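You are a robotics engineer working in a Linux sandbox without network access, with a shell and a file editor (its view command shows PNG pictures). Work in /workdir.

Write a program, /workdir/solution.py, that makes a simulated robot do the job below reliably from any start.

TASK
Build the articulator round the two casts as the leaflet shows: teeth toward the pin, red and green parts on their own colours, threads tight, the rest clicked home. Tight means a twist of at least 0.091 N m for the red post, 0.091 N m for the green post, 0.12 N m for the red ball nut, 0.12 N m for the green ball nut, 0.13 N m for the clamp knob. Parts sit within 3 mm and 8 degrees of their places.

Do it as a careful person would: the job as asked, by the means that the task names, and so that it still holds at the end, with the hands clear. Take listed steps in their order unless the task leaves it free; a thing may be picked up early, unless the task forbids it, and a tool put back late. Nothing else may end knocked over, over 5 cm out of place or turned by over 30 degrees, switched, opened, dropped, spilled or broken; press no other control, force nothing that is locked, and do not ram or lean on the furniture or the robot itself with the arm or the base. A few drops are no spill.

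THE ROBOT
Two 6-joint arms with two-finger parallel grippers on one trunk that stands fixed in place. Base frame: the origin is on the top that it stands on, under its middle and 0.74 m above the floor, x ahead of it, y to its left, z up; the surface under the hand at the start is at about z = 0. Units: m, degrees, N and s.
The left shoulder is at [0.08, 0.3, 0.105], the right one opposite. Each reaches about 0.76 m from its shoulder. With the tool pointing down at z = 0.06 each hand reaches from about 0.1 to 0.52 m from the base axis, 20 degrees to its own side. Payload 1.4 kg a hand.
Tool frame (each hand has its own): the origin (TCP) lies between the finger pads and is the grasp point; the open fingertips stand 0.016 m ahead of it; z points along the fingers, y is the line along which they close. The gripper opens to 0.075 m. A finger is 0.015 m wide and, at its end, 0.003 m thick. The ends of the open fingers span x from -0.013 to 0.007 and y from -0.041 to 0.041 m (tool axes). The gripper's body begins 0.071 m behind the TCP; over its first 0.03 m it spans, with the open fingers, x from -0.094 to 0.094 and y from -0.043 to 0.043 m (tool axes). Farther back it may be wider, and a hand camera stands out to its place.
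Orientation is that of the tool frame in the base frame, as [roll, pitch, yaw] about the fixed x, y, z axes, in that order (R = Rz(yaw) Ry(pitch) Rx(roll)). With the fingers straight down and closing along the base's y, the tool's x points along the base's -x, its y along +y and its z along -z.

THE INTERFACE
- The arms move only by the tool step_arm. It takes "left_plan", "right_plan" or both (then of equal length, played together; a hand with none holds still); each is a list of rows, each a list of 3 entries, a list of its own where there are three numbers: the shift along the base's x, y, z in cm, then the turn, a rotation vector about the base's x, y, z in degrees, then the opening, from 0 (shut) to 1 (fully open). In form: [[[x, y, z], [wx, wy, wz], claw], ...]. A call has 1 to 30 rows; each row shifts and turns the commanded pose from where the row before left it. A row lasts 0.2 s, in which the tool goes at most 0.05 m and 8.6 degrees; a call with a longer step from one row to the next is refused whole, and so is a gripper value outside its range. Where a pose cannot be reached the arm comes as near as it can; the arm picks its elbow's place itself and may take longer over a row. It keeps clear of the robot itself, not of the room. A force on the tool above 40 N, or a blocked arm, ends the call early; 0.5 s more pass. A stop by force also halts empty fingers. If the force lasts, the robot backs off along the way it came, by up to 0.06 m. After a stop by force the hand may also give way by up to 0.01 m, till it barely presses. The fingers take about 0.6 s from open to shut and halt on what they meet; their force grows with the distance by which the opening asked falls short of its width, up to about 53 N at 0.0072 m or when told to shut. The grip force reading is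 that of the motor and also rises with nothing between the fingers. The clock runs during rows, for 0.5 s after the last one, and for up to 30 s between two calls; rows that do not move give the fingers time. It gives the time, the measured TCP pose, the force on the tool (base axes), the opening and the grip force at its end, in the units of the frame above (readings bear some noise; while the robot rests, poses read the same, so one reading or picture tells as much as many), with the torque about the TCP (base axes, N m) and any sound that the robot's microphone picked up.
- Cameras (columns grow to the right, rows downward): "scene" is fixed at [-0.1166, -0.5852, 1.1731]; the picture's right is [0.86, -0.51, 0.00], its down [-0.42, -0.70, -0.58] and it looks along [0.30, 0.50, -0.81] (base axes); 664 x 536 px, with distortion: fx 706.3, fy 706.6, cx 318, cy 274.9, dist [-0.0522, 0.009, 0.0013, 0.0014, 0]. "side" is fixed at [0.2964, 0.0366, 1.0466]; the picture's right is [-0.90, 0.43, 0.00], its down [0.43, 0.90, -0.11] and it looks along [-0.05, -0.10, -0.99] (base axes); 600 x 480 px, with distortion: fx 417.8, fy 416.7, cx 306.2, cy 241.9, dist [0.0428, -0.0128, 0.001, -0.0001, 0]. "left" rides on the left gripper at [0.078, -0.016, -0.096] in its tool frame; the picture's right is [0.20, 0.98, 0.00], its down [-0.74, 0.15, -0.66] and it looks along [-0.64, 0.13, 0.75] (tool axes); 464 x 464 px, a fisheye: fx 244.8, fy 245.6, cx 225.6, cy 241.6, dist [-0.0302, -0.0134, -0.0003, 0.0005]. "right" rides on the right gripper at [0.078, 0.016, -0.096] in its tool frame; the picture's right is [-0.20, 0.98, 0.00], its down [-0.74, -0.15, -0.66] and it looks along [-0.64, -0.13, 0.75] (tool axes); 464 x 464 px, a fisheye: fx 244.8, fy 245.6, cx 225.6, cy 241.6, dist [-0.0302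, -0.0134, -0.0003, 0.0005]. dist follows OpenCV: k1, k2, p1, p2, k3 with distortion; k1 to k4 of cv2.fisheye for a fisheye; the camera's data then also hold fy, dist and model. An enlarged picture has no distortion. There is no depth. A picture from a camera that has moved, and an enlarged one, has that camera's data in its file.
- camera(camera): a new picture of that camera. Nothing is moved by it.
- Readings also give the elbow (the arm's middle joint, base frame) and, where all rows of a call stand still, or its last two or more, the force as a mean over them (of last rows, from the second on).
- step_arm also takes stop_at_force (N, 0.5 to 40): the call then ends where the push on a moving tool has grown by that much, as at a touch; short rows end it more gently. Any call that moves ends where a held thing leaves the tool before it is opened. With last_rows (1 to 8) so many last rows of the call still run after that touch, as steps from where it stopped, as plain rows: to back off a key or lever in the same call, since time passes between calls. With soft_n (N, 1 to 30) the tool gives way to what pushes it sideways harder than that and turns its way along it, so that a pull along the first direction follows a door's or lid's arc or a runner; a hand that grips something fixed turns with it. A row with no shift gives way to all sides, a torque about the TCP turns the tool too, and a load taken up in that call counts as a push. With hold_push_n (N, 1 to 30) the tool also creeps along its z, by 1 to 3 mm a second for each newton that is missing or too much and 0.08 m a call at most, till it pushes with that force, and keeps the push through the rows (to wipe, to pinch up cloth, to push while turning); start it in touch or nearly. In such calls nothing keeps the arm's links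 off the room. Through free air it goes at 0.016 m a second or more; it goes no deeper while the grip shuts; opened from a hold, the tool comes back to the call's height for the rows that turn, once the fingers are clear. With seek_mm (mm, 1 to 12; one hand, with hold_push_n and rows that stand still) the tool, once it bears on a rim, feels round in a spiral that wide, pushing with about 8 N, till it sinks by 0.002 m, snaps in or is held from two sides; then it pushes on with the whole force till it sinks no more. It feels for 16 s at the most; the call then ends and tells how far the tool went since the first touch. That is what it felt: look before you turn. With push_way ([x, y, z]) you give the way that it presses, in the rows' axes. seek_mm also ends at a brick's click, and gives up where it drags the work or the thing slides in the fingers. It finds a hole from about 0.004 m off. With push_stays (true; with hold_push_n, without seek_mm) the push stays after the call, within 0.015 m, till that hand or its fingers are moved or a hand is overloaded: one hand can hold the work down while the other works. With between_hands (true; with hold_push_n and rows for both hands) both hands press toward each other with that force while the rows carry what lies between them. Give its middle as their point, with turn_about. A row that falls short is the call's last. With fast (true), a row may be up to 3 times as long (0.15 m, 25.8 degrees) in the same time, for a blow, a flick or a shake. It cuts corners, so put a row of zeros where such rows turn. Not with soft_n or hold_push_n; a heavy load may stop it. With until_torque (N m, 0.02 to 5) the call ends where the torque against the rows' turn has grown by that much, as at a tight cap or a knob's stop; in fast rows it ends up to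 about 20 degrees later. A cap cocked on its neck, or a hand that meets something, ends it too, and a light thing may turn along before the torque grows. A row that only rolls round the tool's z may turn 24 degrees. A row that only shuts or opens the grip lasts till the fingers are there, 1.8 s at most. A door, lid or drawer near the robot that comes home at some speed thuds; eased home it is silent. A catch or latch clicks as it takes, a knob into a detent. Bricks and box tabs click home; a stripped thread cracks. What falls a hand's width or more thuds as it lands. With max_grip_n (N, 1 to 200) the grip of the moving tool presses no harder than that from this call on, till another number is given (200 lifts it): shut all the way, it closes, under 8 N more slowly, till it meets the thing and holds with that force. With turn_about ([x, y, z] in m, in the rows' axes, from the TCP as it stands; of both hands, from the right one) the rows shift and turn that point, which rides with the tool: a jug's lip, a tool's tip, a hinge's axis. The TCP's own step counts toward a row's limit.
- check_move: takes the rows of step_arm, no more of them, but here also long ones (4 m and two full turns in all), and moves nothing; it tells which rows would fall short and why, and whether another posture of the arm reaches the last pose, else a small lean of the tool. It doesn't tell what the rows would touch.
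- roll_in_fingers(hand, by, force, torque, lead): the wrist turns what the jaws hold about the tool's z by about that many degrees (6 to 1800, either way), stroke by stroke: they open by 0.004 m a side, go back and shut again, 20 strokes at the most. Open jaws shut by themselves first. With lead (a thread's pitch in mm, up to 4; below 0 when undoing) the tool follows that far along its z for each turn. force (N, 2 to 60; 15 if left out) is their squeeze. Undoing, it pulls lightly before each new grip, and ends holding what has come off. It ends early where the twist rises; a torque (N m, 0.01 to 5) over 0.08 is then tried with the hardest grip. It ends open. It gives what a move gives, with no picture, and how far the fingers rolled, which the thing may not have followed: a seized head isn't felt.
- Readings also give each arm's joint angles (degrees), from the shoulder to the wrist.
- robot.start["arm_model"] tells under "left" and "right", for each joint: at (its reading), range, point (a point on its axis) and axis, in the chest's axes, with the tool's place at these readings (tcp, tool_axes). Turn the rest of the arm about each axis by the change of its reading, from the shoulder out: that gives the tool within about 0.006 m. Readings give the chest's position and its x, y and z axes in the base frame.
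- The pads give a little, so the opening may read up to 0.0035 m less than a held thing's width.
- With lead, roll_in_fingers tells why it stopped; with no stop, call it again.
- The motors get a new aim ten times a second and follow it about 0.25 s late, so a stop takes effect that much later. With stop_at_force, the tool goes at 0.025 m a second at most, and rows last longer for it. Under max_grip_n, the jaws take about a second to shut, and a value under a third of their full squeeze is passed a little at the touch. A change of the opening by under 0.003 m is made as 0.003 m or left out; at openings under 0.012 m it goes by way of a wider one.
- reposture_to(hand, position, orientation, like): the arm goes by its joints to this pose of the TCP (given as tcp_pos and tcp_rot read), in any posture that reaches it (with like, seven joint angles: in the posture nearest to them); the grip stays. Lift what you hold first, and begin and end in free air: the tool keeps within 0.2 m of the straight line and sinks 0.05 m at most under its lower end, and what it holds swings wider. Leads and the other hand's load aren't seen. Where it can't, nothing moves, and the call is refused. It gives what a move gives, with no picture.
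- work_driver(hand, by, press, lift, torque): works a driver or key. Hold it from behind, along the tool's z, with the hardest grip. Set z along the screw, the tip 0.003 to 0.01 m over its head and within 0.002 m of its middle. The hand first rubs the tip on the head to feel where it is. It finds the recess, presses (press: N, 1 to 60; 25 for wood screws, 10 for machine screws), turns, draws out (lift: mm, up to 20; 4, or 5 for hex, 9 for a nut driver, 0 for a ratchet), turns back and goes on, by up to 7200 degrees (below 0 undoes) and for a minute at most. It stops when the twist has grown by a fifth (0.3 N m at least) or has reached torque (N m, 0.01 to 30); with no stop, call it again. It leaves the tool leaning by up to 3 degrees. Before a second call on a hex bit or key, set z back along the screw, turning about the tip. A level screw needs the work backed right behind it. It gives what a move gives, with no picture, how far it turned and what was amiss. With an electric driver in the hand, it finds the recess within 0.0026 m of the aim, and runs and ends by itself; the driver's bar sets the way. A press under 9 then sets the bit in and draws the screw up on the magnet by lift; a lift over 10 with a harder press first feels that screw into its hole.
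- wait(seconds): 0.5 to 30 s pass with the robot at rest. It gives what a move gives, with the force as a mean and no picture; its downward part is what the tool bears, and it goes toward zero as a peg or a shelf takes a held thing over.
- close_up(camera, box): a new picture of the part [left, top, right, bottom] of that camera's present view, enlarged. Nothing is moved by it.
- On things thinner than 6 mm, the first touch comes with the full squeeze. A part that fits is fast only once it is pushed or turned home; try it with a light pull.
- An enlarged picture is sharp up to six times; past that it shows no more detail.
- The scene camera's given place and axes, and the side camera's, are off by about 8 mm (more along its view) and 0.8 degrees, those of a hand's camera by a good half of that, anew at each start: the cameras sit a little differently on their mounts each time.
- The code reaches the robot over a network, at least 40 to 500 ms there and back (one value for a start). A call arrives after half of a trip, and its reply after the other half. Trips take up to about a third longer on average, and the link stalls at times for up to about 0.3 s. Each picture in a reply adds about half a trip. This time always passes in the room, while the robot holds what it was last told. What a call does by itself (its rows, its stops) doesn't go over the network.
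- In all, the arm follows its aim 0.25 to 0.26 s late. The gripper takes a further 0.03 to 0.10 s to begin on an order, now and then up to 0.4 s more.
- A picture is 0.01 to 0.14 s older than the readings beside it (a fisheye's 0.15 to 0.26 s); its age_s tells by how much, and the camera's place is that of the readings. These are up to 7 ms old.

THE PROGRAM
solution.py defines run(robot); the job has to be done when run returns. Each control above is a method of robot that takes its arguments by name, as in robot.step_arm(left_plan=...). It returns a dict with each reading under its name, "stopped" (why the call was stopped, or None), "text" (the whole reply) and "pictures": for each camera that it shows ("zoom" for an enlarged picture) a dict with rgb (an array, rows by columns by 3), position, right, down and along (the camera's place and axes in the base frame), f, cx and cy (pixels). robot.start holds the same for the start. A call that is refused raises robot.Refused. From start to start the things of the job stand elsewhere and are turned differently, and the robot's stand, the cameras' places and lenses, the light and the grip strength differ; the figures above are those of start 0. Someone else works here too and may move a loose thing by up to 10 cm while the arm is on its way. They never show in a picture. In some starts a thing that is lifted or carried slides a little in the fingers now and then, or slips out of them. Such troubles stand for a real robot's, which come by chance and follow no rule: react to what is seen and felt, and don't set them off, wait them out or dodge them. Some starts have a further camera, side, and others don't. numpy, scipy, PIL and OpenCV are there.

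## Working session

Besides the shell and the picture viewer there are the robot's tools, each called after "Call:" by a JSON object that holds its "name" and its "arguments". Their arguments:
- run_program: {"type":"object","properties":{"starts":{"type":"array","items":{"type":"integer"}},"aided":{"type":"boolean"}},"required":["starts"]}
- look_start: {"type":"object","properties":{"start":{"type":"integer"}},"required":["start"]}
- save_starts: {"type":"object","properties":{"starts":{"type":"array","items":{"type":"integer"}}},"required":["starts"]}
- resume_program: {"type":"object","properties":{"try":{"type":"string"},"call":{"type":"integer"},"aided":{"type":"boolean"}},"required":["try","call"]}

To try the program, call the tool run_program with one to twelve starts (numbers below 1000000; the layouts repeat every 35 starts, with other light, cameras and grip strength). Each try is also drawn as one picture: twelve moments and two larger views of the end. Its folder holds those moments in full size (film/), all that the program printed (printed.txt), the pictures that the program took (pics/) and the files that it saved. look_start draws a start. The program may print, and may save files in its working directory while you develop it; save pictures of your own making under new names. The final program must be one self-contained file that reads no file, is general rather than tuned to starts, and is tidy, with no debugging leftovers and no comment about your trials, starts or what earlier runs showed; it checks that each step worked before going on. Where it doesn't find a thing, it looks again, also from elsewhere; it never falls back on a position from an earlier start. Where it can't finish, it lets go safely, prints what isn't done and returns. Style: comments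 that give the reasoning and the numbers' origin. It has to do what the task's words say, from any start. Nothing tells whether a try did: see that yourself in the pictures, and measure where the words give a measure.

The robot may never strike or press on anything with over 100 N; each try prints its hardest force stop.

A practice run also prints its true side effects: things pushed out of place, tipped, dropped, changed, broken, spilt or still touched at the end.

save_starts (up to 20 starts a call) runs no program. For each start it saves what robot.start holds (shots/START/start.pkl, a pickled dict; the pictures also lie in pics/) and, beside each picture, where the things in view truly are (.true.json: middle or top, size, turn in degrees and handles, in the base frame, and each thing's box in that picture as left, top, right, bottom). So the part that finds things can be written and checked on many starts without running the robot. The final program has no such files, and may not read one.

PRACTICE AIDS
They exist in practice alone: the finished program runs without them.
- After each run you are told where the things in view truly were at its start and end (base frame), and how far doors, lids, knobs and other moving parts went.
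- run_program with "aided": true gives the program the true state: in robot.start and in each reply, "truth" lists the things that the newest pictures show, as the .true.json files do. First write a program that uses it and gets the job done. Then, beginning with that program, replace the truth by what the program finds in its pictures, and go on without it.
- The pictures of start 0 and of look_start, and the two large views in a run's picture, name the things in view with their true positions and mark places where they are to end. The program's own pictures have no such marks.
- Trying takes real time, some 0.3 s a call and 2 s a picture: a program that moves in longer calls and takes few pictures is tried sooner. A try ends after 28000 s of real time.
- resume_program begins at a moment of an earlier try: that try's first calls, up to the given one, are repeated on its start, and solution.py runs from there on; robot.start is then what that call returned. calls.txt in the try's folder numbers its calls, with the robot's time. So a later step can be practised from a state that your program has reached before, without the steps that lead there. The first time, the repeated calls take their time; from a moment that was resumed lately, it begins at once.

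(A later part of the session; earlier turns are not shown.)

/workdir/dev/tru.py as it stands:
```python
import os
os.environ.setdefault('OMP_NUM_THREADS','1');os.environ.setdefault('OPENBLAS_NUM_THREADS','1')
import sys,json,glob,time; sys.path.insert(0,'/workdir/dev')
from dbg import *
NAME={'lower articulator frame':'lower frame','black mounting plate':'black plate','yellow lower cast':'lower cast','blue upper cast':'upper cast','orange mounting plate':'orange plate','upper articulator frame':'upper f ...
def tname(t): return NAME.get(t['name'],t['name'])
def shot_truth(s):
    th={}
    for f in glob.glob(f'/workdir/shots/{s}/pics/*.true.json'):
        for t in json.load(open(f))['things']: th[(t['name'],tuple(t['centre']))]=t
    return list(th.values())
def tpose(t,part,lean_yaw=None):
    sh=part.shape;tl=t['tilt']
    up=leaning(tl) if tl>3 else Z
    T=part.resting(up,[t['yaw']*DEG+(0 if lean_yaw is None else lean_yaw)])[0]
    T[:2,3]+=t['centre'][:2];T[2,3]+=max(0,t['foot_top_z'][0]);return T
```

```bash
cd /workdir; cat src/66_plan.py src/70_hands.py
```

```text
# ======================================================================================
# Planning: which hand takes a part and how, where it is set down if it has to change hands or be
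# turned over, and which way the arm goes. Prices are in units of "somewhat awkward".
# ======================================================================================

FINGER_PLAY = 5 * MM                                    # between an open finger and the part
SWEEP_PLAY = 5 * MM                                     # more opening, for swinging back round a part
DRAW = 0.035                                            # straight up, this frees the guide pin from its sleeve
SHORT = 4 * MM                                          # the last aiming is done this far above a touch
REGRIP = 4.0                                            # the price of setting a part down on the way

Move = namedtuple("Move", "arm take width place final")  # take: the grip; place: the part's pose after it


def opening_for(width):
    return np.minimum(width + 2 * FINGER_PLAY, FULL_OPENING)


def leans(grips):
    return np.arccos(-grips.pose[:, 2, 2].clip(-1, 1))


def spun(part, T):
    """The poses that look the same as T. The first of a round part has its y level."""
    first = math.atan2(T[2, 1], T[2, 0]) if part.spins == ROUND else 0.0
    return T @ pose(rotation=rot(np.outer(first + np.arange(part.spins) * 2 * math.pi / part.spins, Z)))


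def tool_prices(bench, arm, part, places, grips, widths, lift, exact=True):
    """The price of each of the grips on a part that has the pose of the same number; the hand must
    also be able to rise by lift. Unless exact, nothing but the bench top counts as in the way."""
    tools = places @ grips
    prices = np.full(len(tools), np.inf)
    keep = np.flatnonzero(tools[:, 2, 2] < -0.25)
    q = inverse(arm.side, tools[keep])
    room = np.minimum(arm.room(q), arm.room(inverse(arm.side, shifted(tools[keep], Z * lift))))
    keep, q, room = (array[room > 2 * DEG] for array in (keep, q, room))
    local = finger_spheres(opening_for(widths[keep]))
    fingers, hand = placed(tools[keep], local), placed(tools[keep], hand_spheres(arm.side))
    low, bulk = ((spheres[..., 2] - spheres[..., 3]).min(-1) for spheres in (fingers, hand))
    fine = (low > 0.8 * MM) & (bulk > 3 * MM)
    keep, q, room, local, fingers, bulk = (array[fine] for array in (keep, q, room, local, fingers, bulk))
    if not len(keep):
        return prices
    tilt = np.arccos(-tools[keep, 2, 2].clip(-1, 1))
    reach = np.linalg.norm((tools[keep, :3, 3] - ARM_BASE[arm.side])[:, :2], axis=1)
    price = (tilt / (45 * DEG)) ** 2 + 2 * ramp(room, 12 * DEG, 2 * DEG) ** 2 + (np.abs(reach - 0.3) / 0.2) ** 2
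    price += 0.3 * (q[:, 4] / (45 * DEG)) ** 2
    if exact:
        touch = bench.clearance(fingers, [part])
        beside = np.min([bench.clearance(fingers + (0, 0, rise, 0), [part]) for rise in (0.005, 0.02, 0.04)], 0)
        own = apply(grips[keep], local[..., :3])
        own = (part.shape.distance(own.reshape(-1, 3)).reshape(own.shape[:2]) - local[..., 3]).min(1)
        *bulk, shy = bench.arm_clearances(arm, q, fingers, bench.robot_besides(arm, arm.partner.parking), [part])
        bulk = np.min([*bulk, shy], 0)
        price += 3 * ramp(beside, 6 * MM, 0) ** 2 + 6 * ramp(shy - SHYNESS, CAP, -SHYNESS)
        price[(np.minimum(touch, beside) < 0.6 * MM) | (own < FINGER_PLAY - 1.5 * MM) | (bulk < 3 * MM)] = np.inf
    prices[keep] = price + 3 * ramp(bulk, CAP, 0) ** 2
    return prices


def grip_prices(bench, part, T, lift, wanted=None, exact=True):
    """For each arm and each grip on a part at T: the price, and the pose like T that it is had at."""
    places, grips = spun(part, T), part.grips
    prices = np.full((len(bench.arms), len(places), len(grips.pose)), np.inf)
    for number, arm in enumerate(bench.arms):
        asked = np.ones(prices.shape[1:], bool) if wanted is None else np.tile(wanted[number], (len(places), 1))
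        # The pads must close on the part's sides at about the same height.
        asked &= np.abs(places[:, 2, :3] @ grips.pose[:, :3, 1].T) < (0.2 if part.spins == ROUND else 0.75)
        spin, grip = np.nonzero(asked)
        if len(spin) and np.linalg.norm(T[:2, 3] - ARM_BASE[arm.side][:2]) < 0.75:
            prices[number, spin, grip] = tool_prices(bench, arm, part, places[spin], grips.pose[grip],
                                                     grips.width[grip], lift, exact)
    return prices.min(1), places[prices.argmin(1)]


def free_places(bench, part):
    """Poses in which a part can be set down on bare bench, each with the price of its being cramped."""
    room = bench.room
    taken = room.taken | room.outline(bench.located([part]), 0)
    free = cv2.distanceTransform((~taken).astype(np.uint8), cv2.DIST_L2, 5) * room.CELL

    def free_at(points):
        cells = room.cells(points).round().astype(int).clip(0, np.subtract(room.shape, 1))
        return free[cells[..., 0], cells[..., 1]]
    spots = at_height(np.mgrid[0.08:0.45:0.012, -0.55:0.55:0.012].reshape(2, -1).T, 0)
    worth = np.minimum(free_at(spots), part.shape.radius + 0.035) - 0.06 * np.hypot(spots[:, 0] - 0.24, spots[:, 1])
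    places = []
    for _ in range(7):
        spot = spots[worth.argmax()]
        worth[np.linalg.norm(spots - spot, axis=1) < 0.07] = -1
        for up, price in part.layings:
            turns = 1 if abs(up[2]) > 0.999 and part.spins == ROUND else 8
            for T in shifted(part.resting(up, np.arange(turns) * 2 * math.pi / turns), spot):
                gap = free_at(apply(T, part.shape.spheres[:, :3])).min()
                if gap > 0.012:
                    places.append((T, price + 2 * ramp(gap, 0.035, 0.012)))
    return places


def plan_move(bench, part, seat):
    """The first move of the cheapest way to bring a part to its seat, or without a seat just out of the
    way; None if there is none."""
    grips = part.grips
    start, start_poses = grip_prices(bench, part, part.T, DRAW)
    start = start + grips.price + part.penalty

    def move(total, poses, final):
        arm, grip = np.unravel_index(total.argmin(), total.shape)
        return Move(bench.arms[arm], inv(part.T) @ start_poses[arm, grip] @ grips.pose[grip], grips.width[grip],
                    poses[arm, grip] @ grips.pose[grip], final)
    if np.isinf(start.min()):
        return None
    goal = np.full(start.shape, np.inf)
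    if seat is not None:
        goal, goal_poses = grip_prices(bench, part, seat, part.travel + SHORT)
        # A leaning hand sees the seat badly, and its soft wrist cannot push straight down.
        goal += (leans(grips) / (22 * DEG)) ** 2
        direct = start + goal
        if direct.min() <= start.min() + (goal + grips.price).min() + REGRIP:
            return move(direct, goal_poses, True) if np.isfinite(direct.min()) else None
    # Each free place is first priced roughly, and exactly once it comes out as the best first stop.
    places = free_places(bench, part)
    stops = np.array([grip_prices(bench, part, T, DRAW, exact=False)[0] + price for T, price in places])
    exact = {}
    while len(places):
        ahead, onward = goal, np.zeros(len(places))
        for _ in range(3 if seat is not None else 0):
            onward = (stops + ahead + grips.price).min((1, 2)) + REGRIP
            ahead = np.minimum(goal, (stops + onward[:, None, None]).min(0))
        totals = (start + stops).min((1, 2)) + onward
        best = totals.argmin()
        if totals[best] >= (start + goal).min():
            break
        if best in exact:
            return move(start + stops[best], exact[best], False)
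        T, price = places[best]
        prices, exact[best] = grip_prices(bench, part, T, DRAW)
        stops[best] = prices + price
    return move(start + goal, goal_poses, True) if np.isfinite((start + goal).min()) else None


def plan_push(bench, part):
    """The most upright hold of a part that sits on the articulator."""
    prices, places = grip_prices(bench, part, part.T, SHORT)
    prices += part.grips.price + (leans(part.grips) / (10 * DEG)) ** 2
    arm, grip = np.unravel_index(prices.argmin(), prices.shape)
    if np.isinf(prices.min()):
        raise Setback(f"no hand can push the {part.name}")
    tool = places[arm, grip] @ part.grips.pose[grip]
    return Move(bench.arms[arm], inv(part.T) @ tool, part.grips.width[grip], tool, True)


def drawn_up(q, lean, wrist):
    """The same bearing with the forearm rising a little, so that the hand is 0.2 m or more up."""
    return np.array([q[0], lean * DEG, (69 - lean) * DEG, wrist * DEG, 0, q[5]])


def plan_route(bench, arm, goal, tries=25):
    """A joint path to the goal that keeps clear of everything, by way of drawn-up postures if need be."""
    start = arm.wrist.q
    routes = [(start, goal)]
    for lean, wrist in itertools.product((-30, -10, 15), (80, 45)):
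        first, last = drawn_up(start, lean, wrist), drawn_up(goal, lean, wrist)
        routes += [(start, (first + last) / 2, goal), (start, first, goal), (start, last, goal), (start, first, last, goal)]
    for rise in (0.04, 0.09):
        first, last = (inverse_leaning(arm.side, shifted(forward(arm.side, q), Z * rise)) for q in (start, goal))
        if arm.room(np.array([first, last])).min() > 0:
            middle = drawn_up((start + goal) / 2, -10, 60)
            routes += [(start, first, last, goal), (start, first, middle, last, goal), (start, last, goal),
                       (start, first, goal)]
    routes.sort(key=lambda route: np.linalg.norm(np.diff(route, axis=0), axis=1).sum())
    # Where none of these will do, as between the other arm and the articulator, one picked at random may.
    for scatter in np.random.default_rng(0).normal(0, 18 * DEG, (tries, 2, 6)):
        first, last = np.clip((start, goal) + scatter, JOINT_LOW + 10 * DEG, JOINT_HIGH - 10 * DEG)
        routes += [(start, first, drawn_up(goal, -20, 60), goal), (start, drawn_up(start, -20, 60), last, goal),
                   (start, first, last, goal)]
    best, least = None, -np.inf
    for stations in routes:
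        path = joint_line(*stations)
        gaps = bench.moving_clearances(arm, path)
        # The ends are as close to things as they are; from there the gap has to widen.
        tips = forward(arm.side, path)[:, :3, 3]
        due = [gaps[:, [end]] - 3 * MM + 0.15 * np.linalg.norm(tips - tips[end], axis=1) for end in (0, -1)]
        spare = (gaps - np.minimum(np.minimum(*due), CAP - 2 * MM)).min()
        if spare >= 0:
            return path
        if spare > least and gaps[0].min() > min(gaps[0, 0], gaps[0, -1], 6 * MM) - 2 * MM:
            best, least = path, spare
    if best is None:
        raise Setback("there is no free way for the arm")
    return best


def plan_viewpoint(bench, arm, part, other_sight, later):
    """The way to a posture from which an arm's camera sees the foot of a part and its seat as much across
    another line of sight as may be, clear of the spheres that the other arm will fill later. Or None."""
    def clear_of_other(q):
        bulk = [arm.ends(q), placed(forward(arm.side, q), hand_spheres(arm.side)), link_spheres(arm.side, q)]
        return gap_between(np.concatenate(bulk, 1), later)
    foot = part.T[:3, 3]
    bearing = math.atan2(*(foot - ARM_BASE[arm.side])[1::-1])
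    q = np.random.default_rng(0).uniform((-55, -50, 40, -75, -65, -105), (55, 75, 168, 80, 65, 105), (20000, 6)) * DEG
    q[:, 0] += bearing
    cameras = forward(arm.side, q) @ arm.camera.mount.value
    eyes = cameras[:, :3, 3]
    distance, sights = np.linalg.norm(foot - eyes, axis=1), unit(foot - eyes)
    # Enlarged six times, a pixel is 0.7 mrad; nearer than 0.2 m the shapes' own errors matter more.
    doubt = np.hypot(distance, 0.2) / (np.linalg.norm(np.cross(sights, other_sight), axis=1) + 0.05)
    doubt *= 1 + 2 * (sights[:, 2] + 0.35) ** 2         # heights show best from 20 degrees over the level
    doubt[((sights * cameras[:, :3, 2]).sum(1) < math.cos(35 * DEG)) | (distance < 0.13) | (arm.room(q) < 5 * DEG)] = np.inf
    best = np.argsort(doubt)[:min(500, np.isfinite(doubt).sum())]
    if len(best):
        best = best[(clear_of_other(q[best]) > 0.045) & (bench.moving_clearances(arm, q[best]).min(0) > 0.017)][:80]
    local = part.shape.spheres[:, :3]
    local = local[local[:, 2] < local[:, 2].min() + 0.02]
    points = np.vstack([apply(part.T, local), foot - np.outer((4, 8, 12), Z) * MM])
    around = [body for body in bench.bodies([part]) if body not in arm.fingers]
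    spheres = bench.robot_besides(arm, arm.partner.wrist.q)
    for k in best:
        free = in_sight(eyes[k], points, spheres) & (first_hit(around, eyes[k], points - eyes[k])[0] > 0.97)
        doubt[k] /= (free.mean() + 0.01) * (0.1 + (bench.room.distance(np.linspace(eyes[k], foot, 40)[:-6]) > 0).all())
    for k in best[doubt[best].argsort()][:12]:
        with contextlib.suppress(Setback):
            path = plan_route(bench, arm, q[k], tries=0)
            if clear_of_other(path).min() > 0.025:      # so that the way back stays open too
                return path
    return None


def plan_putting_down(bench, arm):
    """The move that sets down what an arm holds, in the grip that it has. If the part has slid, the
    fingertips may stand out below it, and it has to drop by that much."""
    part, free = arm.load, free_places(bench, arm.load)
    for drop, exact in ((2 * MM, True), (8 * MM, True), (8 * MM, False), (20 * MM, False)):
        options = []
        for T, price in free:
            places = shifted(spun(part, T), Z * drop)
            grips = np.tile(inv(part.value), (len(places), 1, 1))
            prices = tool_prices(bench, arm, part, places, grips, np.full(len(places), arm.held_width + 4 * MM), DRAW, exact)
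            options.append((price + prices.min(), places[prices.argmin()] @ grips[0]))
        price, place = min(options, key=lambda option: option[0], default=(np.inf, None))
        if np.isfinite(price):
            return Move(arm, inv(part.value), arm.held_width, place, False)
    raise Setback(f"there is no room to put the {part.name} down")


def plan_strokes(bench, part, seat):
    """The arm, width and tool poses of the longest sweep that turns a seated part clockwise."""
    grips, best = part.grips, None
    upright = np.flatnonzero(leans(grips) < 16 * DEG)
    places = seat @ pose(rotation=rot(np.outer(-np.arange(72) * 5 * DEG, Z)))
    for arm, grip in itertools.product(bench.arms, upright):
        many = np.tile(grips.pose[grip], (72, 1, 1))
        prices = tool_prices(bench, arm, part, places, many, np.full(72, grips.width[grip] + SWEEP_PLAY), 2 * MM)
        first = np.argmax(prices)                       # joint 6 cannot make a whole turn, so there is a gap
        runs, count = ndimage.label(np.roll(prices, -first) < 4.5)
        for number in range(1, count + 1):
            spins = (np.flatnonzero(runs == number) + first) % 72
            spins = spins[max(0, len(spins) - 41) // 2:][:41]
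            worth = len(spins) / 12 - prices[spins].mean() - grips.price[grip] - 8.5 * leans(grips)[grip]
            if len(spins) > 5 and (best is None or worth > best[0]):
                best = worth, arm, grips.width[grip], places[spins] @ grips.pose[grip]
    if best is None:
        raise Setback("no hand can turn the " + part.name)
    return best[1:]


# ======================================================================================
# Handling parts. Every touch is aimed by a picture that shows the hand and the part together.
# ======================================================================================

STANDOFF = 0.035                                        # from where a part or a seat is first looked at
PAD_GIVE = 4.5 * MM                                     # the task allows the pads 3.5 mm


def twin_near(part, T, like):
    """Of the poses that look the same as T, the one that is nearest to another."""
    turn, step = yaw_of(inv(T) @ like), 2 * math.pi / part.spins
    return T @ pose(rotation=rot(Z * (turn if part.spins == ROUND else round(turn / step) * step)))


def top_of(part):
    return apply(part.T, part.shape.hull)[:, 2].max()


class Hands:
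    def __init__(self, bench):
        self.bench, self.belief = bench, bench.belief

    def check_load(self, arm):
        part = arm.load
        if part is not None and arm.width < arm.held_width - PAD_GIVE:
            self.let_go(arm)
            part.score = 0.0
            raise Setback(f"the {part.name} is not in the fingers")

    def go(self, arm, path, **options):
        done = arm.follow(path, **options)
        self.check_load(arm)
        if not done:
            raise Setback("the arm was stopped")

    def rise(self, arm, height):
        self.go(arm, arm.line_to(shifted(arm.wrist.T, Z * height)), speed=0.012)

    def park(self, arm):
        if np.abs(arm.wrist.q - arm.parking).max() > 6 * DEG:
            self.go(arm, plan_route(self.bench, arm, arm.parking))

    def travel(self, arm, q):
        if not arm.room(q) > -2 * DEG:
            raise Setback("the arm does not reach")
        self.park(arm.partner)
        self.go(arm, plan_route(self.bench, arm, q))

    @staticmethod
    def above(arm, part, T):
        """The posture straight above a tool pose in which the fingertips are clear of a part."""
        return inverse_leaning(arm.side, shifted(T, Z * max(top_of(part) + 0.012 - apply(T, TIP)[2], STANDOFF)))

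    def see(self, camera, groups, points, margin=0.012):
        """Fits each group to a new picture of the points. Tells for each whether it was found."""
        view = self.bench.look(camera, points, margin)
        # The fingers' width vouches for a held part, so less of its edges will do.
        least = [0.7 * FOUND if isinstance(group[0].parent, Wrist) else FOUND for group in groups]
        return [view is not None and (self.bench.observe(view, group, share) or 0) >= share
                for group, share in zip(groups, least)]

    def see_part(self, arm, part):
        doubt = math.sqrt(np.trace(self.belief.doubt(part, arm.camera)[:3, :3]))
        return self.see(arm.camera, [[part]], apply(part.T, part.shape.hull), 0.008 + 2 * doubt)[0]

    def see_load(self, arm):
        """A carried part may have slid, mostly along the pads and round the line of closing."""
        for scale in (1, 3):
            self.belief.loosen(arm.load, scale * np.array([2 * MM, 0.3 * MM, 2 * MM, 0.6 * DEG, 4 * DEG, 0.6 * DEG]))
            if self.see_part(arm, arm.load):
                return
        raise Setback(f"the {arm.load.name} cannot be made out in the fingers")

    def close_in(self, arm, goal, point, watch, tolerance, radius):
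        """Stops just above the tool pose goal(), and sets the other joints so that joint 2 alone will bring
        a point (tool axes) and all within a radius of it there. Returns the angle for joint 2."""
        self.go(arm, arm.line_to(shifted(goal(), Z * SHORT)), speed=0.008)
        for tries_left in range(4, -1, -1):
            watch()
            here, there = apply(arm.wrist.T, point), apply(goal(), point)
            turns = arm.fine_turns(here, there - here, difference(goal(), arm.wrist.T)[5])
            others = turns * (1, 0, 1, 1, 1, 1)
            step = arm.point_jacobian(here) @ others
            if not tries_left or np.linalg.norm(step[:2]) + abs(step[5]) * radius < tolerance:
                break
            if np.linalg.norm(step[:3]) > 6 * MM:
                self.go(arm, arm.line_to(shifted(goal(), Z * SHORT)), speed=0.008)
            else:
                if here[2] + min(step[2], 0) - there[2] < 1.5 * MM:
                    others[1] = turns[1] + SHORT / arm.point_jacobian(here)[2, 1]
                arm.creep(others)
        return turns[1]

    def approach(self, move, part):
        """Goes above a part and looks at it. Tells whether the move that was planned still suits."""
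        arm, before = move.arm, part.T
        arm.opening = float(opening_for(move.width))
        self.travel(arm, self.above(arm, part, part.T @ move.take))
        self.bench.allow_for_nudge(part)
        if not self.see_part(arm, part):
            part.score = 0.0
            part.duds.append(part.T[:3, 3])
            raise Setback(f"the {part.name} is not where it was")
        self.bench.rest_on_support(part)
        if part.spins == ROUND:                         # pictures tell nothing of its spin
            part.value = twin_near(part, part.T, before)
        step = difference(part.T @ move.take, before @ move.take)
        return np.linalg.norm(step[:3]) < 7 * MM and np.linalg.norm(step[3:]) < 8 * DEG

    def grasp(self, move, part, watch):
        arm = move.arm
        angle = self.close_in(arm, lambda: part.T @ move.take, TIP, watch, 0.9 * MM, 0.01)
        arm.creep(angle * np.eye(6)[1])
        arm.set_grip(0, max_grip_n=200)
        arm.load, arm.held_width = part, move.width
        self.belief.hand_over(part, arm.wrist)
        # Closing centres the part and squares it to the pads; it hardly moves it along them.
        self.belief.loosen(part, [1 * MM, 3 * MM, 0.7 * MM, 2 * DEG, 1.5 * DEG, 2 * DEG])
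        self.check_load(arm)
        if arm.width > move.width + 3 * MM:
            self.let_go(arm)
            raise Setback(f"the fingers have not closed on the {part.name}")
        if part.spins == ROUND:
            site, line = apply(part.T, part.shape.middle * Z), arm.wrist.T[:3, 1]
            self.belief.state(part, site, line, (arm.wrist.T[:3, 3] - site) @ line, 0.7 * MM, arm.wrist)

    def pick(self, move, part):
        self.grasp(move, part, lambda: self.see_part(move.arm, part))
        part.clicked = False
        self.rise(move.arm, DRAW + 5 * MM)
        self.see_load(move.arm)

    def let_go(self, arm, parent=None):
        part, arm.load = arm.load, None
        arm.set_grip(opening_for(arm.held_width))
        self.belief.hand_over(part, parent)
        self.belief.loosen(part, np.repeat([1.5 * MM, 2 * DEG], 3))

    def withdraw(self, arm, part):
        self.rise(arm, max(top_of(part) + 0.012 - apply(arm.wrist.T, TIP)[2], 0.03))

    def set_down(self, move, part):
        arm, place = move.arm, move.place @ inv(move.take)
        self.travel(arm, inverse_leaning(arm.side, shifted(move.place, Z * STANDOFF)))
        self.belief.loosen(part, [2 * MM, 0.3 * MM, 2 * MM, 0.6 * DEG, 4 * DEG, 0.6 * DEG])
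        self.see_part(arm, part)
        self.go(arm, arm.line_to(shifted(twin_near(part, place, part.T) @ inv(part.value), Z * SHORT)), speed=0.008)
        corners, tips = apply(part.T, part.shape.hull), placed(arm.wrist.T, finger_spheres(arm.width))
        drop = min(corners[:, 2].min(), (tips[:, 2] - tips[:, 3]).min()) + 1 * MM
        arm.sink(-drop / arm.point_jacobian(corners.mean(0))[2, 1])
        arm.relax()
        self.let_go(arm)
        self.withdraw(arm, part)
        self.belief.loosen(part, np.repeat([4 * MM, 5 * DEG], 3))
        if not self.see_part(arm, part):
            part.score = 0.0
            raise Setback(f"the {part.name} has not stayed where it was put")
        self.bench.rest_on_support(part)
```

```bash
cd /workdir; cat src/74_fit.py src/80_job.py; cat dev/har.py
```

```text
# ======================================================================================
# Fitting parts to the articulator. A peg's chamfer forgives 1.3 mm, and one camera is less sure than
# that along its line of sight, so the idle hand watches from the side.
# ======================================================================================

SEATED = 2.2 * MM                                       # over its seat, a part counts as down
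CLICK_FORCE = 30                                        # the task's push fits take up to about 25 N
PITCH = 1 * MM                                          # a post takes four turns for its 4 mm
PAD_FRICTION = 0.46                                     # from the torque at which a gripped post slips
RUNNING_GRIP = 14                                       # N: twice what turns a free thread without slip
FINAL_TWIST, PROOF_TWIST = 0.4, 0.14                    # N m: the task asks for 0.091 to 0.13


def seat_of(part):
    return part.on.T @ inv(part.on.seat) @ part.seat


def height_of(part):
    return part.T[2, 3] - seat_of(part)[2, 3]


def on_pegs(part):
    return (part.on.home and np.linalg.norm((part.T - seat_of(part))[:2, 3]) < 2.5 * MM and part.T[2, 2] > 0.98
            and -3 * MM < height_of(part) < part.stages[-1] - 1 * MM)


class Fitter(Hands):
    def see_seat(self, part, *cameras):
        """Looks at a part and at the articulator round its seat. Tells how often each was found."""
        self.bench.start_afresh()
        self.belief.loosen(part, np.repeat([1.5 * MM, 1 * DEG], 3))
        found = []
        for camera in cameras:
            seat = seat_of(part)[:3, 3]
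            points = np.vstack([apply(part.T, part.shape.hull).clip(seat - 0.07, seat + 0.07),
                                part.T[:3, 3] + square_around(0.025), seat + square_around(0.035) - 0.02 * Z])
            found.append(self.see(camera, [self.bench.assembly([part]), [part]], points))
        return np.sum(found, 0)[::-1]

    def see_articulator(self, camera):
        """A wide look, for when the camera has just come or the frame may have been pushed."""
        for _ in range(2):
            self.bench.allow_for_nudge(self.bench.frame)
            points = np.vstack([apply(part.T, part.shape.hull) for part in self.bench.assembly()])
            if self.see(camera, [self.bench.assembly()], points)[0]:
                return True
            self.bench.doubt_camera(camera)
        return False

    def witnesses(self, arm, part, drop=0.0):
        """Brings the other hand to watch a part, out of the way of this one as it goes down by drop and
        up again. Returns the cameras that there are to watch with."""
        other, sight = arm.partner, unit(part.T[:3, 3] - arm.camera.T[:3, 3])
        later = [inverse_leaning(arm.side, shifted(arm.wrist.T, Z * rise)) for rise in (-drop, -drop / 2, 0, 0.04)]
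        later = np.vstack([spheres(q) for q in later if not np.isnan(q).any() for spheres in (arm.spheres, arm.ends)])
        path = plan_viewpoint(self.bench, other, part, sight, later)
        if path is None:
            return [arm.camera, *self.bench.fixed]
        self.go(other, path)
        other.relax()
        self.see_articulator(other.camera)
        return [other.camera, arm.camera]

    def mate(self, move, part):
        """Brings a held part down over its pegs, as far as it goes without force. Returns the cameras."""
        arm = move.arm

        def goal(height, offset=0.0):
            return shifted(twin_near(part, seat_of(part), move.place @ part.value), Z * height + offset) @ inv(part.value)
        self.travel(arm, inverse_leaning(arm.side, goal(part.travel + 0.025)))
        self.see_load(arm)
        if not self.see_articulator(arm.camera):
            self.bench.frame.score = 0.0
            raise Setback("the articulator is not where it was")
        self.go(arm, arm.line_to(goal(part.travel + 0.012)), speed=0.008)
        cameras = self.witnesses(arm, part, part.travel + 0.012)
        self.see_seat(part, *cameras)
        clicks = arm.clicks
        for stage in part.stages:
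            # Twice where the pictures say, and then round about that place.
            for offset in at_height(np.vstack([np.zeros((2, 2)), circle(1.3 * MM, 5)]), 0):
                angle = self.close_in(arm, lambda: goal(stage, offset), part.value[:3, 3],
                                      lambda: self.see_seat(part, *cameras), 0.45 * MM,
                                      0.0 if part.spins == ROUND else 0.7 * part.shape.radius)
                foot = part.T[:3, 3]
                arm.sink(angle - min(stage - part.thread, 7 * MM) / arm.point_jacobian(foot)[2, 1], arm.bias_for(foot, -3 * Z))
                self.check_load(arm)
                self.see_seat(part, *cameras)
                if arm.clicks > clicks or height_of(part) < stage - 1.5 * MM:
                    break
                self.rise(arm, 0.008)
                self.see_load(arm)
            else:
                raise Setback(f"the {part.name} does not go on")
        if part.stages[-1] - part.thread > 10 * MM:
            self.go(arm, arm.line_to(goal(part.thread)), speed=0.004, push=(part.T[:3, 3], -2 * Z))
        part.clicked = arm.clicks > clicks
        if part.thread or part.loose or arm.wrist.T[2, 2] > -math.cos(20 * DEG):
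            arm.ease_off()
        elif not part.clicked:
            self.press(arm, part)
        return cameras

    def press(self, arm, part):
        """Pushes a held part straight down, harder and harder till it clicks, and eases off again."""
        clicks, start, second, point = arm.clicks, arm.wrist.reading, np.eye(6)[1], part.T[:3, 3]
        for force in np.arange(6, CLICK_FORCE + 1, 6):
            aim = np.where(second, arm.wrist.reading + arm.lag(second), start + arm.resting_lead())
            aim += arm.bias_for(point, -force * Z)
            if not arm.send([(aim + inverse(arm.side, arm.aim)) / 2, aim, aim]) or arm.clicks > clicks:
                break
        part.clicked = arm.clicks > clicks
        arm.ease_off()

    def leave(self, arm, part, cameras=None):
        """Takes the hand off a part on the articulator, and makes sure that it sits on its pegs."""
        if arm.load is not None:
            self.let_go(arm, self.bench.frame)
        self.withdraw(arm, part)
        if not (cameras or part.clicked):               # a click is proof enough
            cameras = self.witnesses(arm, part)
        for _ in range(2):
            if part.clicked or self.see_seat(part, *cameras).all() and on_pegs(part):
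                self.bench.settle(part, 0.0 if part.clicked else max(height_of(part), 0))
                return self.park(arm.partner)
            self.belief.loosen(part, np.repeat([4 * MM, 8 * DEG], 3))
        self.belief.hand_over(part, None)
        raise Setback(f"the {part.name} does not sit on its pegs")

    def push_home(self, part):
        """Takes a new hold, from straight above, of a part that has not clicked yet."""
        move = plan_push(self.bench, part)
        move.arm.opening = float(opening_for(move.width))
        self.travel(move.arm, self.above(move.arm, part, part.T @ move.take))
        self.see_articulator(move.arm.camera)
        self.grasp(move, part, lambda: self.see_mounted(move.arm, part))
        self.press(move.arm, part)
        self.leave(move.arm, part)

    def see_mounted(self, arm, part):
        self.bench.start_afresh()
        self.bench.settle(part, height_of(part))
        points = np.vstack([apply(part.T, part.shape.hull), seat_of(part)[:3, 3] + square_around(0.03)])
        return self.see(arm.camera, [self.bench.assembly([part]) + [part]], points)[0]

    def stroke(self, arm, part, width, angle, firm):
        """Turns a part clockwise with one grip. A firm stroke also pushes, which keeps the frame from
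        turning along, and reads the twist as it goes. Returns the angle made and the greatest twist."""
        opening, axis = arm.opening, seat_of(part)[:3, 3]
        arm.set_grip(0, max_grip_n=FINAL_TWIST / (PAD_FRICTION * width) if firm else RUNNING_GRIP)
        if abs(arm.width - width) > PAD_GIVE:
            arm.set_grip(opening)
            raise Setback(f"the fingers have missed the {part.name}")
        turns = np.linspace(0, angle, 3 + int(angle / (5 * DEG)))
        tools = pose(axis - np.outer(turns / (2 * math.pi), Z * PITCH), rot(np.outer(-turns, Z))) @ shifted(arm.wrist.T, -axis)
        path = inverse(arm.side, tools)
        count = max(2, np.cumprod(arm.room(path) > -1 * DEG).sum())
        twists = []
        for first in range(0, count - 1, 3 if firm else count):
            arm.follow(path[:count][first:first + 4 if firm else count], speed=0.012 if firm else 0.045,
                       push=(axis, -12 * Z * firm))
            twists.append(arm.torque[2])
        made = turns[count - 1] + difference(tools[count - 1], arm.wrist.T)[5]
        arm.ease_off()
        arm.set_grip(opening)
        return made, max(twists)

    def tighten(self, part):
        """Screws a part down in strokes: a light grip runs it nearly home and a hard one finishes it.
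        Returns the arm, and whether the twist has risen by more than the task asks."""
        arm, width, tools = plan_strokes(self.bench, part, seat_of(part))
        sweep = shifted(tools, -seat_of(part)[:3, 3])
        height = part.thread if height_of(part) > part.thread - 1 * MM else height_of(part) - 0.5 * MM
        left = height / PITCH * 2 * math.pi

        def tool(number=0):
            return shifted(sweep[number], seat_of(part)[:3, 3] + Z * height)

        def turn(angle, firm):
            """One stroke, the swing back round the part, and a look to set the fingers right again."""
            nonlocal left, height
            made, twist = self.stroke(arm, part, width, angle, firm)
            left -= made
            height = max(left, 0) / (2 * math.pi) * PITCH
            self.bench.settle(part, height)
            back = inverse(arm.side, shifted(tool(slice(None, None, -1)), Z * MM))
            self.go(arm, back[np.abs(back[:-1, 5] - arm.wrist.q[5]).argmin():], speed=0.12, fast=True)
            self.see_mounted(arm, part)
            here, there = apply(arm.wrist.T, TIP), apply(tool(), TIP)
            if np.linalg.norm(there - here) > 1.5 * MM:
                arm.creep(arm.fine_turns(here, there - here, 0) * (1, 1, 1, 1, 1, 0))
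            return twist
        arm.opening = float(opening_for(width + SWEEP_PLAY))
        self.travel(arm, self.above(arm, part, tool()))
        self.see_articulator(arm.camera)
        arm.creep(self.close_in(arm, tool, TIP, lambda: self.see_mounted(arm, part), 1 * MM, 0.0) * np.eye(6)[1])
        idle = turn(40 * DEG, True)                     # the joints' friction shows as a twist too
        for _ in range(60):
            if left > 30 * DEG:
                turn(min(left - 20 * DEG, (len(sweep) - 1) * 5 * DEG), False)
        hard = 0
        for _ in range(11):                             # a whole turn and more
            hard = hard + 1 if turn(40 * DEG, True) > idle + PROOF_TWIST else 0
            if hard == 2:
                break
        return arm, hard == 2


# ======================================================================================
# The job.
# ======================================================================================

ATTEMPTS = 10


def vantage(arm, point):
    """A posture high over the bench, from which the hand's camera looks down at a point."""
    way = point - ARM_BASE[arm.side]
    return drawn_up((math.atan2(way[1], way[0]), 0, 0, 0, 0, 0), np.interp(np.hypot(*way[:2]), (0.2, 0.45), (-32, 15)), 83)


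class Job(Fitter):
    def __init__(self, robot):
        super().__init__(Bench(robot))
        self.move = self.moved = None                   # the move that was begun last, and its part

    def look_over(self, camera, tile, parts=None, thorough=False):
        view = self.bench.look(camera, np.vstack([tile + square_around(TILE - 0.01), tile + 0.1 * Z]))
        if view is not None:
            self.bench.recheck(view)
            self.bench.search(view, tile, parts or self.bench.missing(), thorough)

    def survey(self):
        bench = self.bench
        for arm in bench.arms:
            tips = [(FINGER_FRONT * MM, way * (arm.width / 2 + out), z) for way in (-1, 1)
                    for out, z in ((0, 0.016), (0.016, -0.035))]
            self.see(arm.camera, [arm.fingers], apply(arm.wrist.T, tips))
            self.go(arm, joint_line(arm.wrist.q, drawn_up(arm.wrist.q, 15, 83), arm.parking))
        tiles = sorted(TILES, key=lambda tile: np.hypot(1.5 * (tile[0] - 0.3), tile[1]))
        for camera in bench.fixed[::-1]:
            bench.glimpse(camera)
            for tile in tiles:
                if camera.sees(tile):
                    self.look_over(camera, tile)
        for arm in bench.arms:
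            own = [tile for tile in TILES if tile[1] * ARM_BASE[arm.side][1] > 0
                   and np.linalg.norm((tile - ARM_BASE[arm.side])[:2]) > 0.12]
            for tile in sorted(own, key=lambda tile: -vantage(arm, tile)[0] * ARM_BASE[arm.side][1]):
                self.go(arm, joint_line(arm.wrist.q, vantage(arm, tile)))
                self.look_over(arm.camera, tile)
                bench.glimpse(arm.camera)
            self.go(arm, joint_line(arm.wrist.q, arm.parking))
        bench.room.carve(bench.located())
        bench.frame.home = True

    def find(self, part):
        """Seeks a part that is not where it was: nearby first, and in its usual ways of lying first."""
        bench = self.bench
        near = part.T[:3, 3] * (1, 1, 0)
        tiles = [near] + sorted(TILES, key=lambda tile: np.linalg.norm(tile - near))
        for count, thorough in ((5, False), (7, True), (len(tiles), False), (len(tiles), True)):
            for tile in tiles[:count]:
                arm = bench.arms[int(tile[1] < 0)]
                if np.linalg.norm((tile - ARM_BASE[arm.side])[:2]) < 0.15:
                    arm = arm.partner
                self.travel(arm, vantage(arm, tile))
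                for camera in [arm.camera, *bench.fixed]:
                    if part.score < SURE and camera.sees(tile):
                        self.look_over(camera, tile, [part], thorough)
                if part.score >= SURE:
                    break
            if part.score >= (LIKELY if thorough else SURE):
                return bench.room.forget([part])
        raise Setback(f"the {part.name} is nowhere to be seen")

    def find_articulator(self):
        """What has been built so far hides the lower frame, so it is sought as one thing."""
        bench, shape = self.bench, Shape()
        for part in bench.assembly():
            shape.include(part.shape, part.seat[:3, 3])
        whole = Part("articulator", shape.finish(), BLUE, (0, 0, 0))
        whole.value = bench.frame.value
        self.find(whole)
        bench.frame.value, bench.frame.score = whole.value, whole.score
        self.belief.add(bench.frame, free_spread(whole.T, 5 * MM, 0.5 * MM))
        bench.room.forget(bench.assembly())

    def carry(self, part, seat):
        """Picks a part up, and sets it down again unless the hold suits its seat. Tells whether a hold is
        possible at all."""
        move = plan_move(self.bench, part, seat)
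        if move is not None:
            self.move, self.moved = move, part
            if self.approach(move, part):
                self.pick(move, part)
                if not move.final:
                    self.set_down(move, part)
        return move is not None

    def fetch(self, part):
        """Gets a part into a hold that suits its seat, first clearing away what lies on or against it."""
        bench = self.bench
        for _ in range(10):
            if part.score < LIKELY:
                self.find(part)
            riders = bench.touching(bench.frame, -3 * MM * Z, 0) + bench.touching(part, -3 * MM * Z, 0)
            if not any(self.carry(other, None) for other in riders if other is not part):
                if not (self.carry(part, seat_of(part)) or any(self.carry(other, None) for other in bench.touching(part, 0, 0.03))):
                    raise Setback(f"no hand can take the {part.name}")
            if self.move.arm.load is part:
                return
        raise Setback(f"the {part.name} cannot be brought into a hold that suits")

    def install(self, part):
        bench = self.bench
        if bench.frame.score < LIKELY:
            self.find_articulator()
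        if part.parent is not bench.frame:
            if not isinstance(part.parent, Wrist):
                self.fetch(part)
            self.leave(self.move.arm, part, self.mate(self.move, part))
        down = height_of(part) < SEATED
        if part.thread:
            arm, fast = self.tighten(part)
            self.leave(arm, part)
        elif not (part.loose or part.clicked):
            self.push_home(part)
        if not (height_of(part) < SEATED and (fast or down if part.thread else part.loose or part.clicked or down)):
            raise Setback(f"the {part.name} is not home")
        part.home = True

    def clear_hands(self, keep=None):
        """Gets the hands away from whatever they are at, and empties them of all but one part."""
        bench = self.bench
        for arm in bench.arms:
            arm.relax()
            if arm.load is not None and on_pegs(arm.load):
                self.let_go(arm, bench.frame)
            # Whatever the fingers are round, or have put a part into, straight up is the way out.
            for _ in range(3):
                if bench.moving_clearances(arm, arm.wrist.q[None])[0, 0] < 0.012:
                    with contextlib.suppress(Setback):
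                        self.rise(arm, 0.025)
        for arm in sorted(bench.arms, key=lambda arm: bool(self.move and arm is self.move.arm)):
            if arm.load not in (None, keep):
                self.set_down(plan_putting_down(bench, arm), arm.load)
            if arm.load is None:
                self.park(arm)

    def shun_last_hold(self):
        """Makes the hold that has failed dearer, with those like it, so that another is tried next."""
        if self.move is not None:
            part, approach = self.moved, self.move.take[:3, 2]
            alike = np.abs(part.grips.pose[:, 2, 2] - approach[2]) < 0.1
            part.penalty = part.penalty + np.outer([arm is self.move.arm for arm in self.bench.arms], 0.5 + alike)

    def persist(self, part):
        for attempt in range(ATTEMPTS):
            try:
                if attempt:
                    self.clear_hands(keep=part if attempt % 2 and self.move and self.move.final else None)
                return self.install(part)
            except Setback as setback:
                print(f"{part.name}, attempt {attempt + 1}: {setback}")
                self.shun_last_hold()
        raise Setback(f"the {part.name} could not be fitted")

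    def finish(self):
        for _ in range(3):
            with contextlib.suppress(Setback):
                return self.clear_hands()


def run(robot):
    job = Job(robot)
    try:
        job.survey()
        for part in job.bench.parts[1:]:
            job.persist(part)
    except Setback as setback:
        print("Given up:", setback)
    job.finish()
    left = [part.name for part in job.bench.parts[1:] if not part.home]
    print("Not done: " + ", ".join(left) if left else "The articulator is built.")
from tru import *
import zlib,traceback,functools
G=dict(robot=None,calls=0,clock=0,n=0,log=None,truth={},depth=0,pics=True)
def log(*a):
    G['log'].write('%6.1f %s%s\n'%(G['clock'],' '*G['depth'],' '.join(str(x) for x in a)));G['log'].flush()
def f1(v): return '['+' '.join('%.1f'%x for x in np.ravel(v))+']'
class Proxy:
    def __getstate__(s): return {}
    def __setstate__(s,d): pass
    def __getattr__(s,n):
        if n.startswith('__'): raise AttributeError(n)
        a=getattr(G['robot'],n)
        if n in('start','Refused'): return a
        def call(**k):
            G['calls']+=1;r=a(**k)
            G['clock']=r.get('clock',G['clock']) or G['clock']
            if n=='close_up': G['piccall']=G['calls']
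            if 'truth' in r: G['last_truth']=r['truth']
            if n not in('close_up','camera'):
              for l in r['text'].split('\n'):
                if l.strip() and not any(l.startswith(x) for x in('clock','left_','right_','chest')) and 'joints allow' not in l and 'stops so far' not in l: log('>>',l[:300])
            return r
        return call
def true_all():
    out={}
    for c in('scene','side','left','right'):
        if c in G['robot'].start['pictures'] or G.get('resumed'):
            try: r=Proxy().camera(camera=c)
            except Exception: continue
            for t in r.get('truth',[]): out[(t['name'],tuple(np.round(t['centre'],2)))]=t
            if G.get('quick',True) and c=='side': break
    return list(out.values())
def true_rel(name):
    if not G['aided']: return
    th=true_all();F=[t for t in th if tname(t)=='lower frame']
    if not F: return
    F=F[0];sh=G['job'].bench.frame.shape;T=pose(F['centre'],rot(Z*F['yaw']*DEG))@pose(-sh.middle);T[2,3]=0
    for t in th:
        if tname(t)==name: log('TRUE',name,'rel',f1(apply(inv(T),t['centre'])/MM),'yaw %.0f tilt %.0f'%(wrapped((t['yaw']-F['yaw'])*DEG)/DEG,t['tilt']),'z',f1(np.array(t['foot_top_z'])/MM),'frame',f1(np.array(F['centre'][:2])/MM),F['yaw'])
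def wrap(cls,name,before=None,after=None):
    f=getattr(cls,name)
    @functools.wraps(f)
    def g(*a,**k):
        if before:
            m=before(*a,**k)
            if m is not None: log(name,m)
        G['depth']+=1
        try: r=f(*a,**k)
        finally: G['depth']-=1
        if after:
            m=after(r,*a,**k)
            if m is not None: log(name,'=',m)
        return r
    setattr(cls,name,g)
def nm(b): return getattr(b,'name','finger')
def st(a): return 'p%s F%s Mz%.2f w%.1f'%(f1(a.wrist.T[:3,3]/MM),f1(a.force),a.torque[2],a.width/MM)
def install_logging():
    obs=Bench.observe
    def observe(s,view,group,*a,**k):
        B=[b.T for b in group];C=view.T;rej=s.belief.reject;acc=s.belief.accept;info={}
        def note(ok):
            info['su']=s.belief.surprise();info['d']=difference(inv(view.T)@group[0].T,inv(C)@B[0]);info['ok']=ok
            if G['pics'] and (G.get('phase')!='survey'):
                G['n']+=1
                with open('obs.pkl','ab') as f: pickle.dump((G['n'],G.get('piccall'),view.camera.name,view.camera.neutral,view.T,[(nm(b),b.T) for b in group],B,[(nm(b),b.T) for b in s.bodies() if b not in group],view.focal,view.centre,view.blockers),f)
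                cv2.imwrite('ov/%04d.jpg'%G['n'],overlay(view,group,s.bodies(),1,'%d %s %s'%(G['n'],nm(group[0]),'' if ok else 'REJ')),[1,88])
        s.belief.reject=lambda:(note(False),rej());s.belief.accept=lambda:(note(True),acc())
        try: r=obs(s,view,group,*a,**k)
        finally: del s.belief.reject,s.belief.accept
        if G.get('phase')!='survey': log('see#%d'%G['n'],view.camera.name[:2],nm(group[0]),'-' if r is None else '%.2f'%r,'su%.1f'%info['su'],'d%s %.1f'%(f1(C[:3,:3]@info['d'][:3]/MM),np.linalg.norm(info['d'][3:])/DEG),'' if info['ok'] else 'REJ')
        return r
    Bench.observe=observe
    wrap(Bench,'admit',before=lambda s,v,p,T,sc:'%s %s %.2f at %s'%(v.camera.name,p.name,sc,f1(apply(T,p.shape.middle)/MM)))
    pm=core.plan_move
    def plan_move(b,p,*a,**k):
        t=time.process_time();m=pm(b,p,*a,**k)
        log('plan',p.name,'NONE' if m is None else '%s final=%s tilt %.0f>%.0f take%s q%s>%s'%(m.arm.side,m.final,angle_between((p.T@m.take)[:3,2],-Z)/DEG,angle_between(m.place[:3,2],-Z)/DEG,f1(apply(m.take,TIP)/MM),(inverse(m.arm.side,p.T@m.take)/DEG).round().astype(int),(inverse(m.arm.side,m.place)/DEG).round().astype(int)),'%.1fs'%(time.process_time()-t));return m
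    core.plan_move=plan_move
    wrap(Hands,'travel',after=lambda r,s,a,q:'%s %s'%(a.side,st(a)))
    wrap(Hands,'close_in',after=lambda r,s,a,goal,pt,*x:'J2 %.2f rest %s tilt %.1f %s'%(r/DEG,f1((apply(goal(),pt)-apply(a.wrist.T,pt)-a.point_jacobian(apply(a.wrist.T,pt))[:3,1]*r)/MM),np.linalg.norm(difference(goal(),a.wrist.T)[3:5])/DEG,st(a)))
    wrap(Arm,'creep',after=lambda r,a,t:f1(t/DEG))
    wrap(Arm,'sink',after=lambda r,a,*x,**k:st(a))
    wrap(Hands,'grasp',after=lambda r,s,m,*x:st(m.arm))
    def seat(r,s,p,*c):
        d=np.sqrt(np.diag(s.belief.doubt(p,p.on,p.T[:3,3])))[:3]
        return '%s h %.1f off %s sd %s tilt %.1f'%(r,height_of(p)/MM,f1((p.T[:2,3]-seat_of(p)[:2,3])/MM),f1(d/MM),angle_between(p.T[:3,2],Z)/DEG)
    wrap(Fitter,'see_seat',after=seat)
    wrap(Fitter,'witnesses',after=lambda r,s,a,p,*x:'%s eye %s q%s'%([c.name for c in r],f1((r[0].T[:3,3]-p.T[:3,3])/MM),(a.partner.wrist.q/DEG).round().astype(int)))
    wrap(Fitter,'press',before=lambda s,a,p:true_rel(p.name),after=lambda r,s,a,p:'click %s %s'%(p.clicked,st(a)))
    for n in('pick','set_down'): wrap(Hands,n,before=lambda s,m,p:p.name)
    wrap(Fitter,'mate',before=lambda s,m,p:p.name)
    wrap(Job,'clear_hands',before=lambda s,**k:'')
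    wrap(Job,'find',before=lambda s,p:p.name)
    wrap(Fitter,'push_home',before=lambda s,p:p.name)
    wrap(Fitter,'tighten',before=lambda s,p:p.name,after=lambda r,s,p:str(r[1]))
    wrap(Fitter,'leave',after=lambda r,s,a,p,*x:(true_rel(p.name),'h %.1f'%(height_of(p)/MM))[1])
    wrap(Arm,'follow',after=lambda r,a,*x,**k:st(a) if not r else None)
    wrap(Fitter,'stroke',after=lambda r,s,a,p,w,an,firm:'%.0f>%.0f deg firm=%d twist %.2f'%(an/DEG,r[0]/DEG,firm,r[1]))
    wrap(Arm,'send',after=lambda r,a,aims,**k:st(a) if G.get('verbose') or sys._getframe(2).f_code.co_name=='press' else None)
    snd=Arm.send
    def send(a,aims,**k):
        b=a.wrist.reading;r=snd(a,aims,**k)
        with open('sends.pkl','ab') as f: pickle.dump((G['clock'],a.side,sys._getframe(1).f_code.co_name,sys._getframe(2).f_code.co_name,a.load is not None,b,np.array(aims),a.wrist.reading,r,a.force,a.torque),f)
        return r
    Arm.send=send
def checkpoint(job,tag):
    g,job.bench.room.glimpses=job.bench.room.glimpses,[]
    open('ck_%s.pkl'%tag,'wb').write(zlib.compress(pickle.dumps((job,G['calls'],G['n'])),1));job.bench.room.glimpses=g
    log('CHECKPOINT',tag,'call',G['calls'],'cpu %.0f'%time.process_time())
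def check_survey(job,fix):
    B=job.bench;th=G['start_truth'] if G['aided'] else []
    if G['aided']:
        seen={(t['name'],tuple(np.round(t['centre'],2))):t for t in th+true_all()};th=list(seen.values())
    F=[t for t in th if tname(t)=='lower frame'];off=apply(B.frame.T,B.frame.shape.middle)-F[0]['centre'] if F and B.frame.score>0 else np.zeros(3)
    o=[]
    for p in B.things:
        c=[t for t in th if tname(t)==p.name];m=apply(p.T,p.shape.middle) if p.score>0 else np.full(3,9.)
        d=min([np.linalg.norm((m-off-t['centre'])[:2]) for t in c]) if c else -1e-3
        o.append('%s %.2f%s'%(p.name,p.score,' WRONG' if d>.02 else ''))
    log('SURVEY off',f1(off/MM),'; '.join(o))
def patch(job):
    if not hasattr(job,'move'): job.move=None
    if not hasattr(job,'moved'): job.move=job.moved=None
    for a in job.bench.arms:
        if not hasattr(a,'extra_lags'): a.extra_lags=np.zeros((2,6))
    for p,n in zip(job.bench.parts,kit()):
        for k,v in vars(n).items():
            if k not in('value','parent','on','score','home','penalty','clicked') or not hasattr(p,k): setattr(p,k,v)
def begin(robot,resume=None):
    G.update(robot=robot,log=open('log.txt','w'),aided='truth' in robot.start,start_truth=robot.start.get('truth'));os.makedirs('ov',exist_ok=True);install_logging()
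    if resume:
        job,G['calls'],G['n']=pickle.loads(zlib.decompress(open(resume,'rb').read()));G['resumed']=True
        patch(job)
    else:
        job=Job(Proxy());G['phase']='survey';G['job']=job;job.survey();G['phase']=None;check_survey(job,True)
    G['job']=job;return job
def run_parts(job,upto=99,skip=(),attempts=4):
    core.ATTEMPTS=attempts;core.print=lambda *a:(log('SETBACK',*a),print('%.0f'%G['clock'],*a))
    for k,p in enumerate(job.bench.parts[:upto]):
        if p.home or k in skip: continue
        checkpoint(job,'%02d'%k);log('=====',p.name)
        try: job.persist(p)
        except Exception:
            log('FAIL',traceback.format_exc());print('FAIL',p.name,traceback.format_exc().strip().split('\n')[-1]);break
    log('END cpu %.0f'%time.process_time())
```

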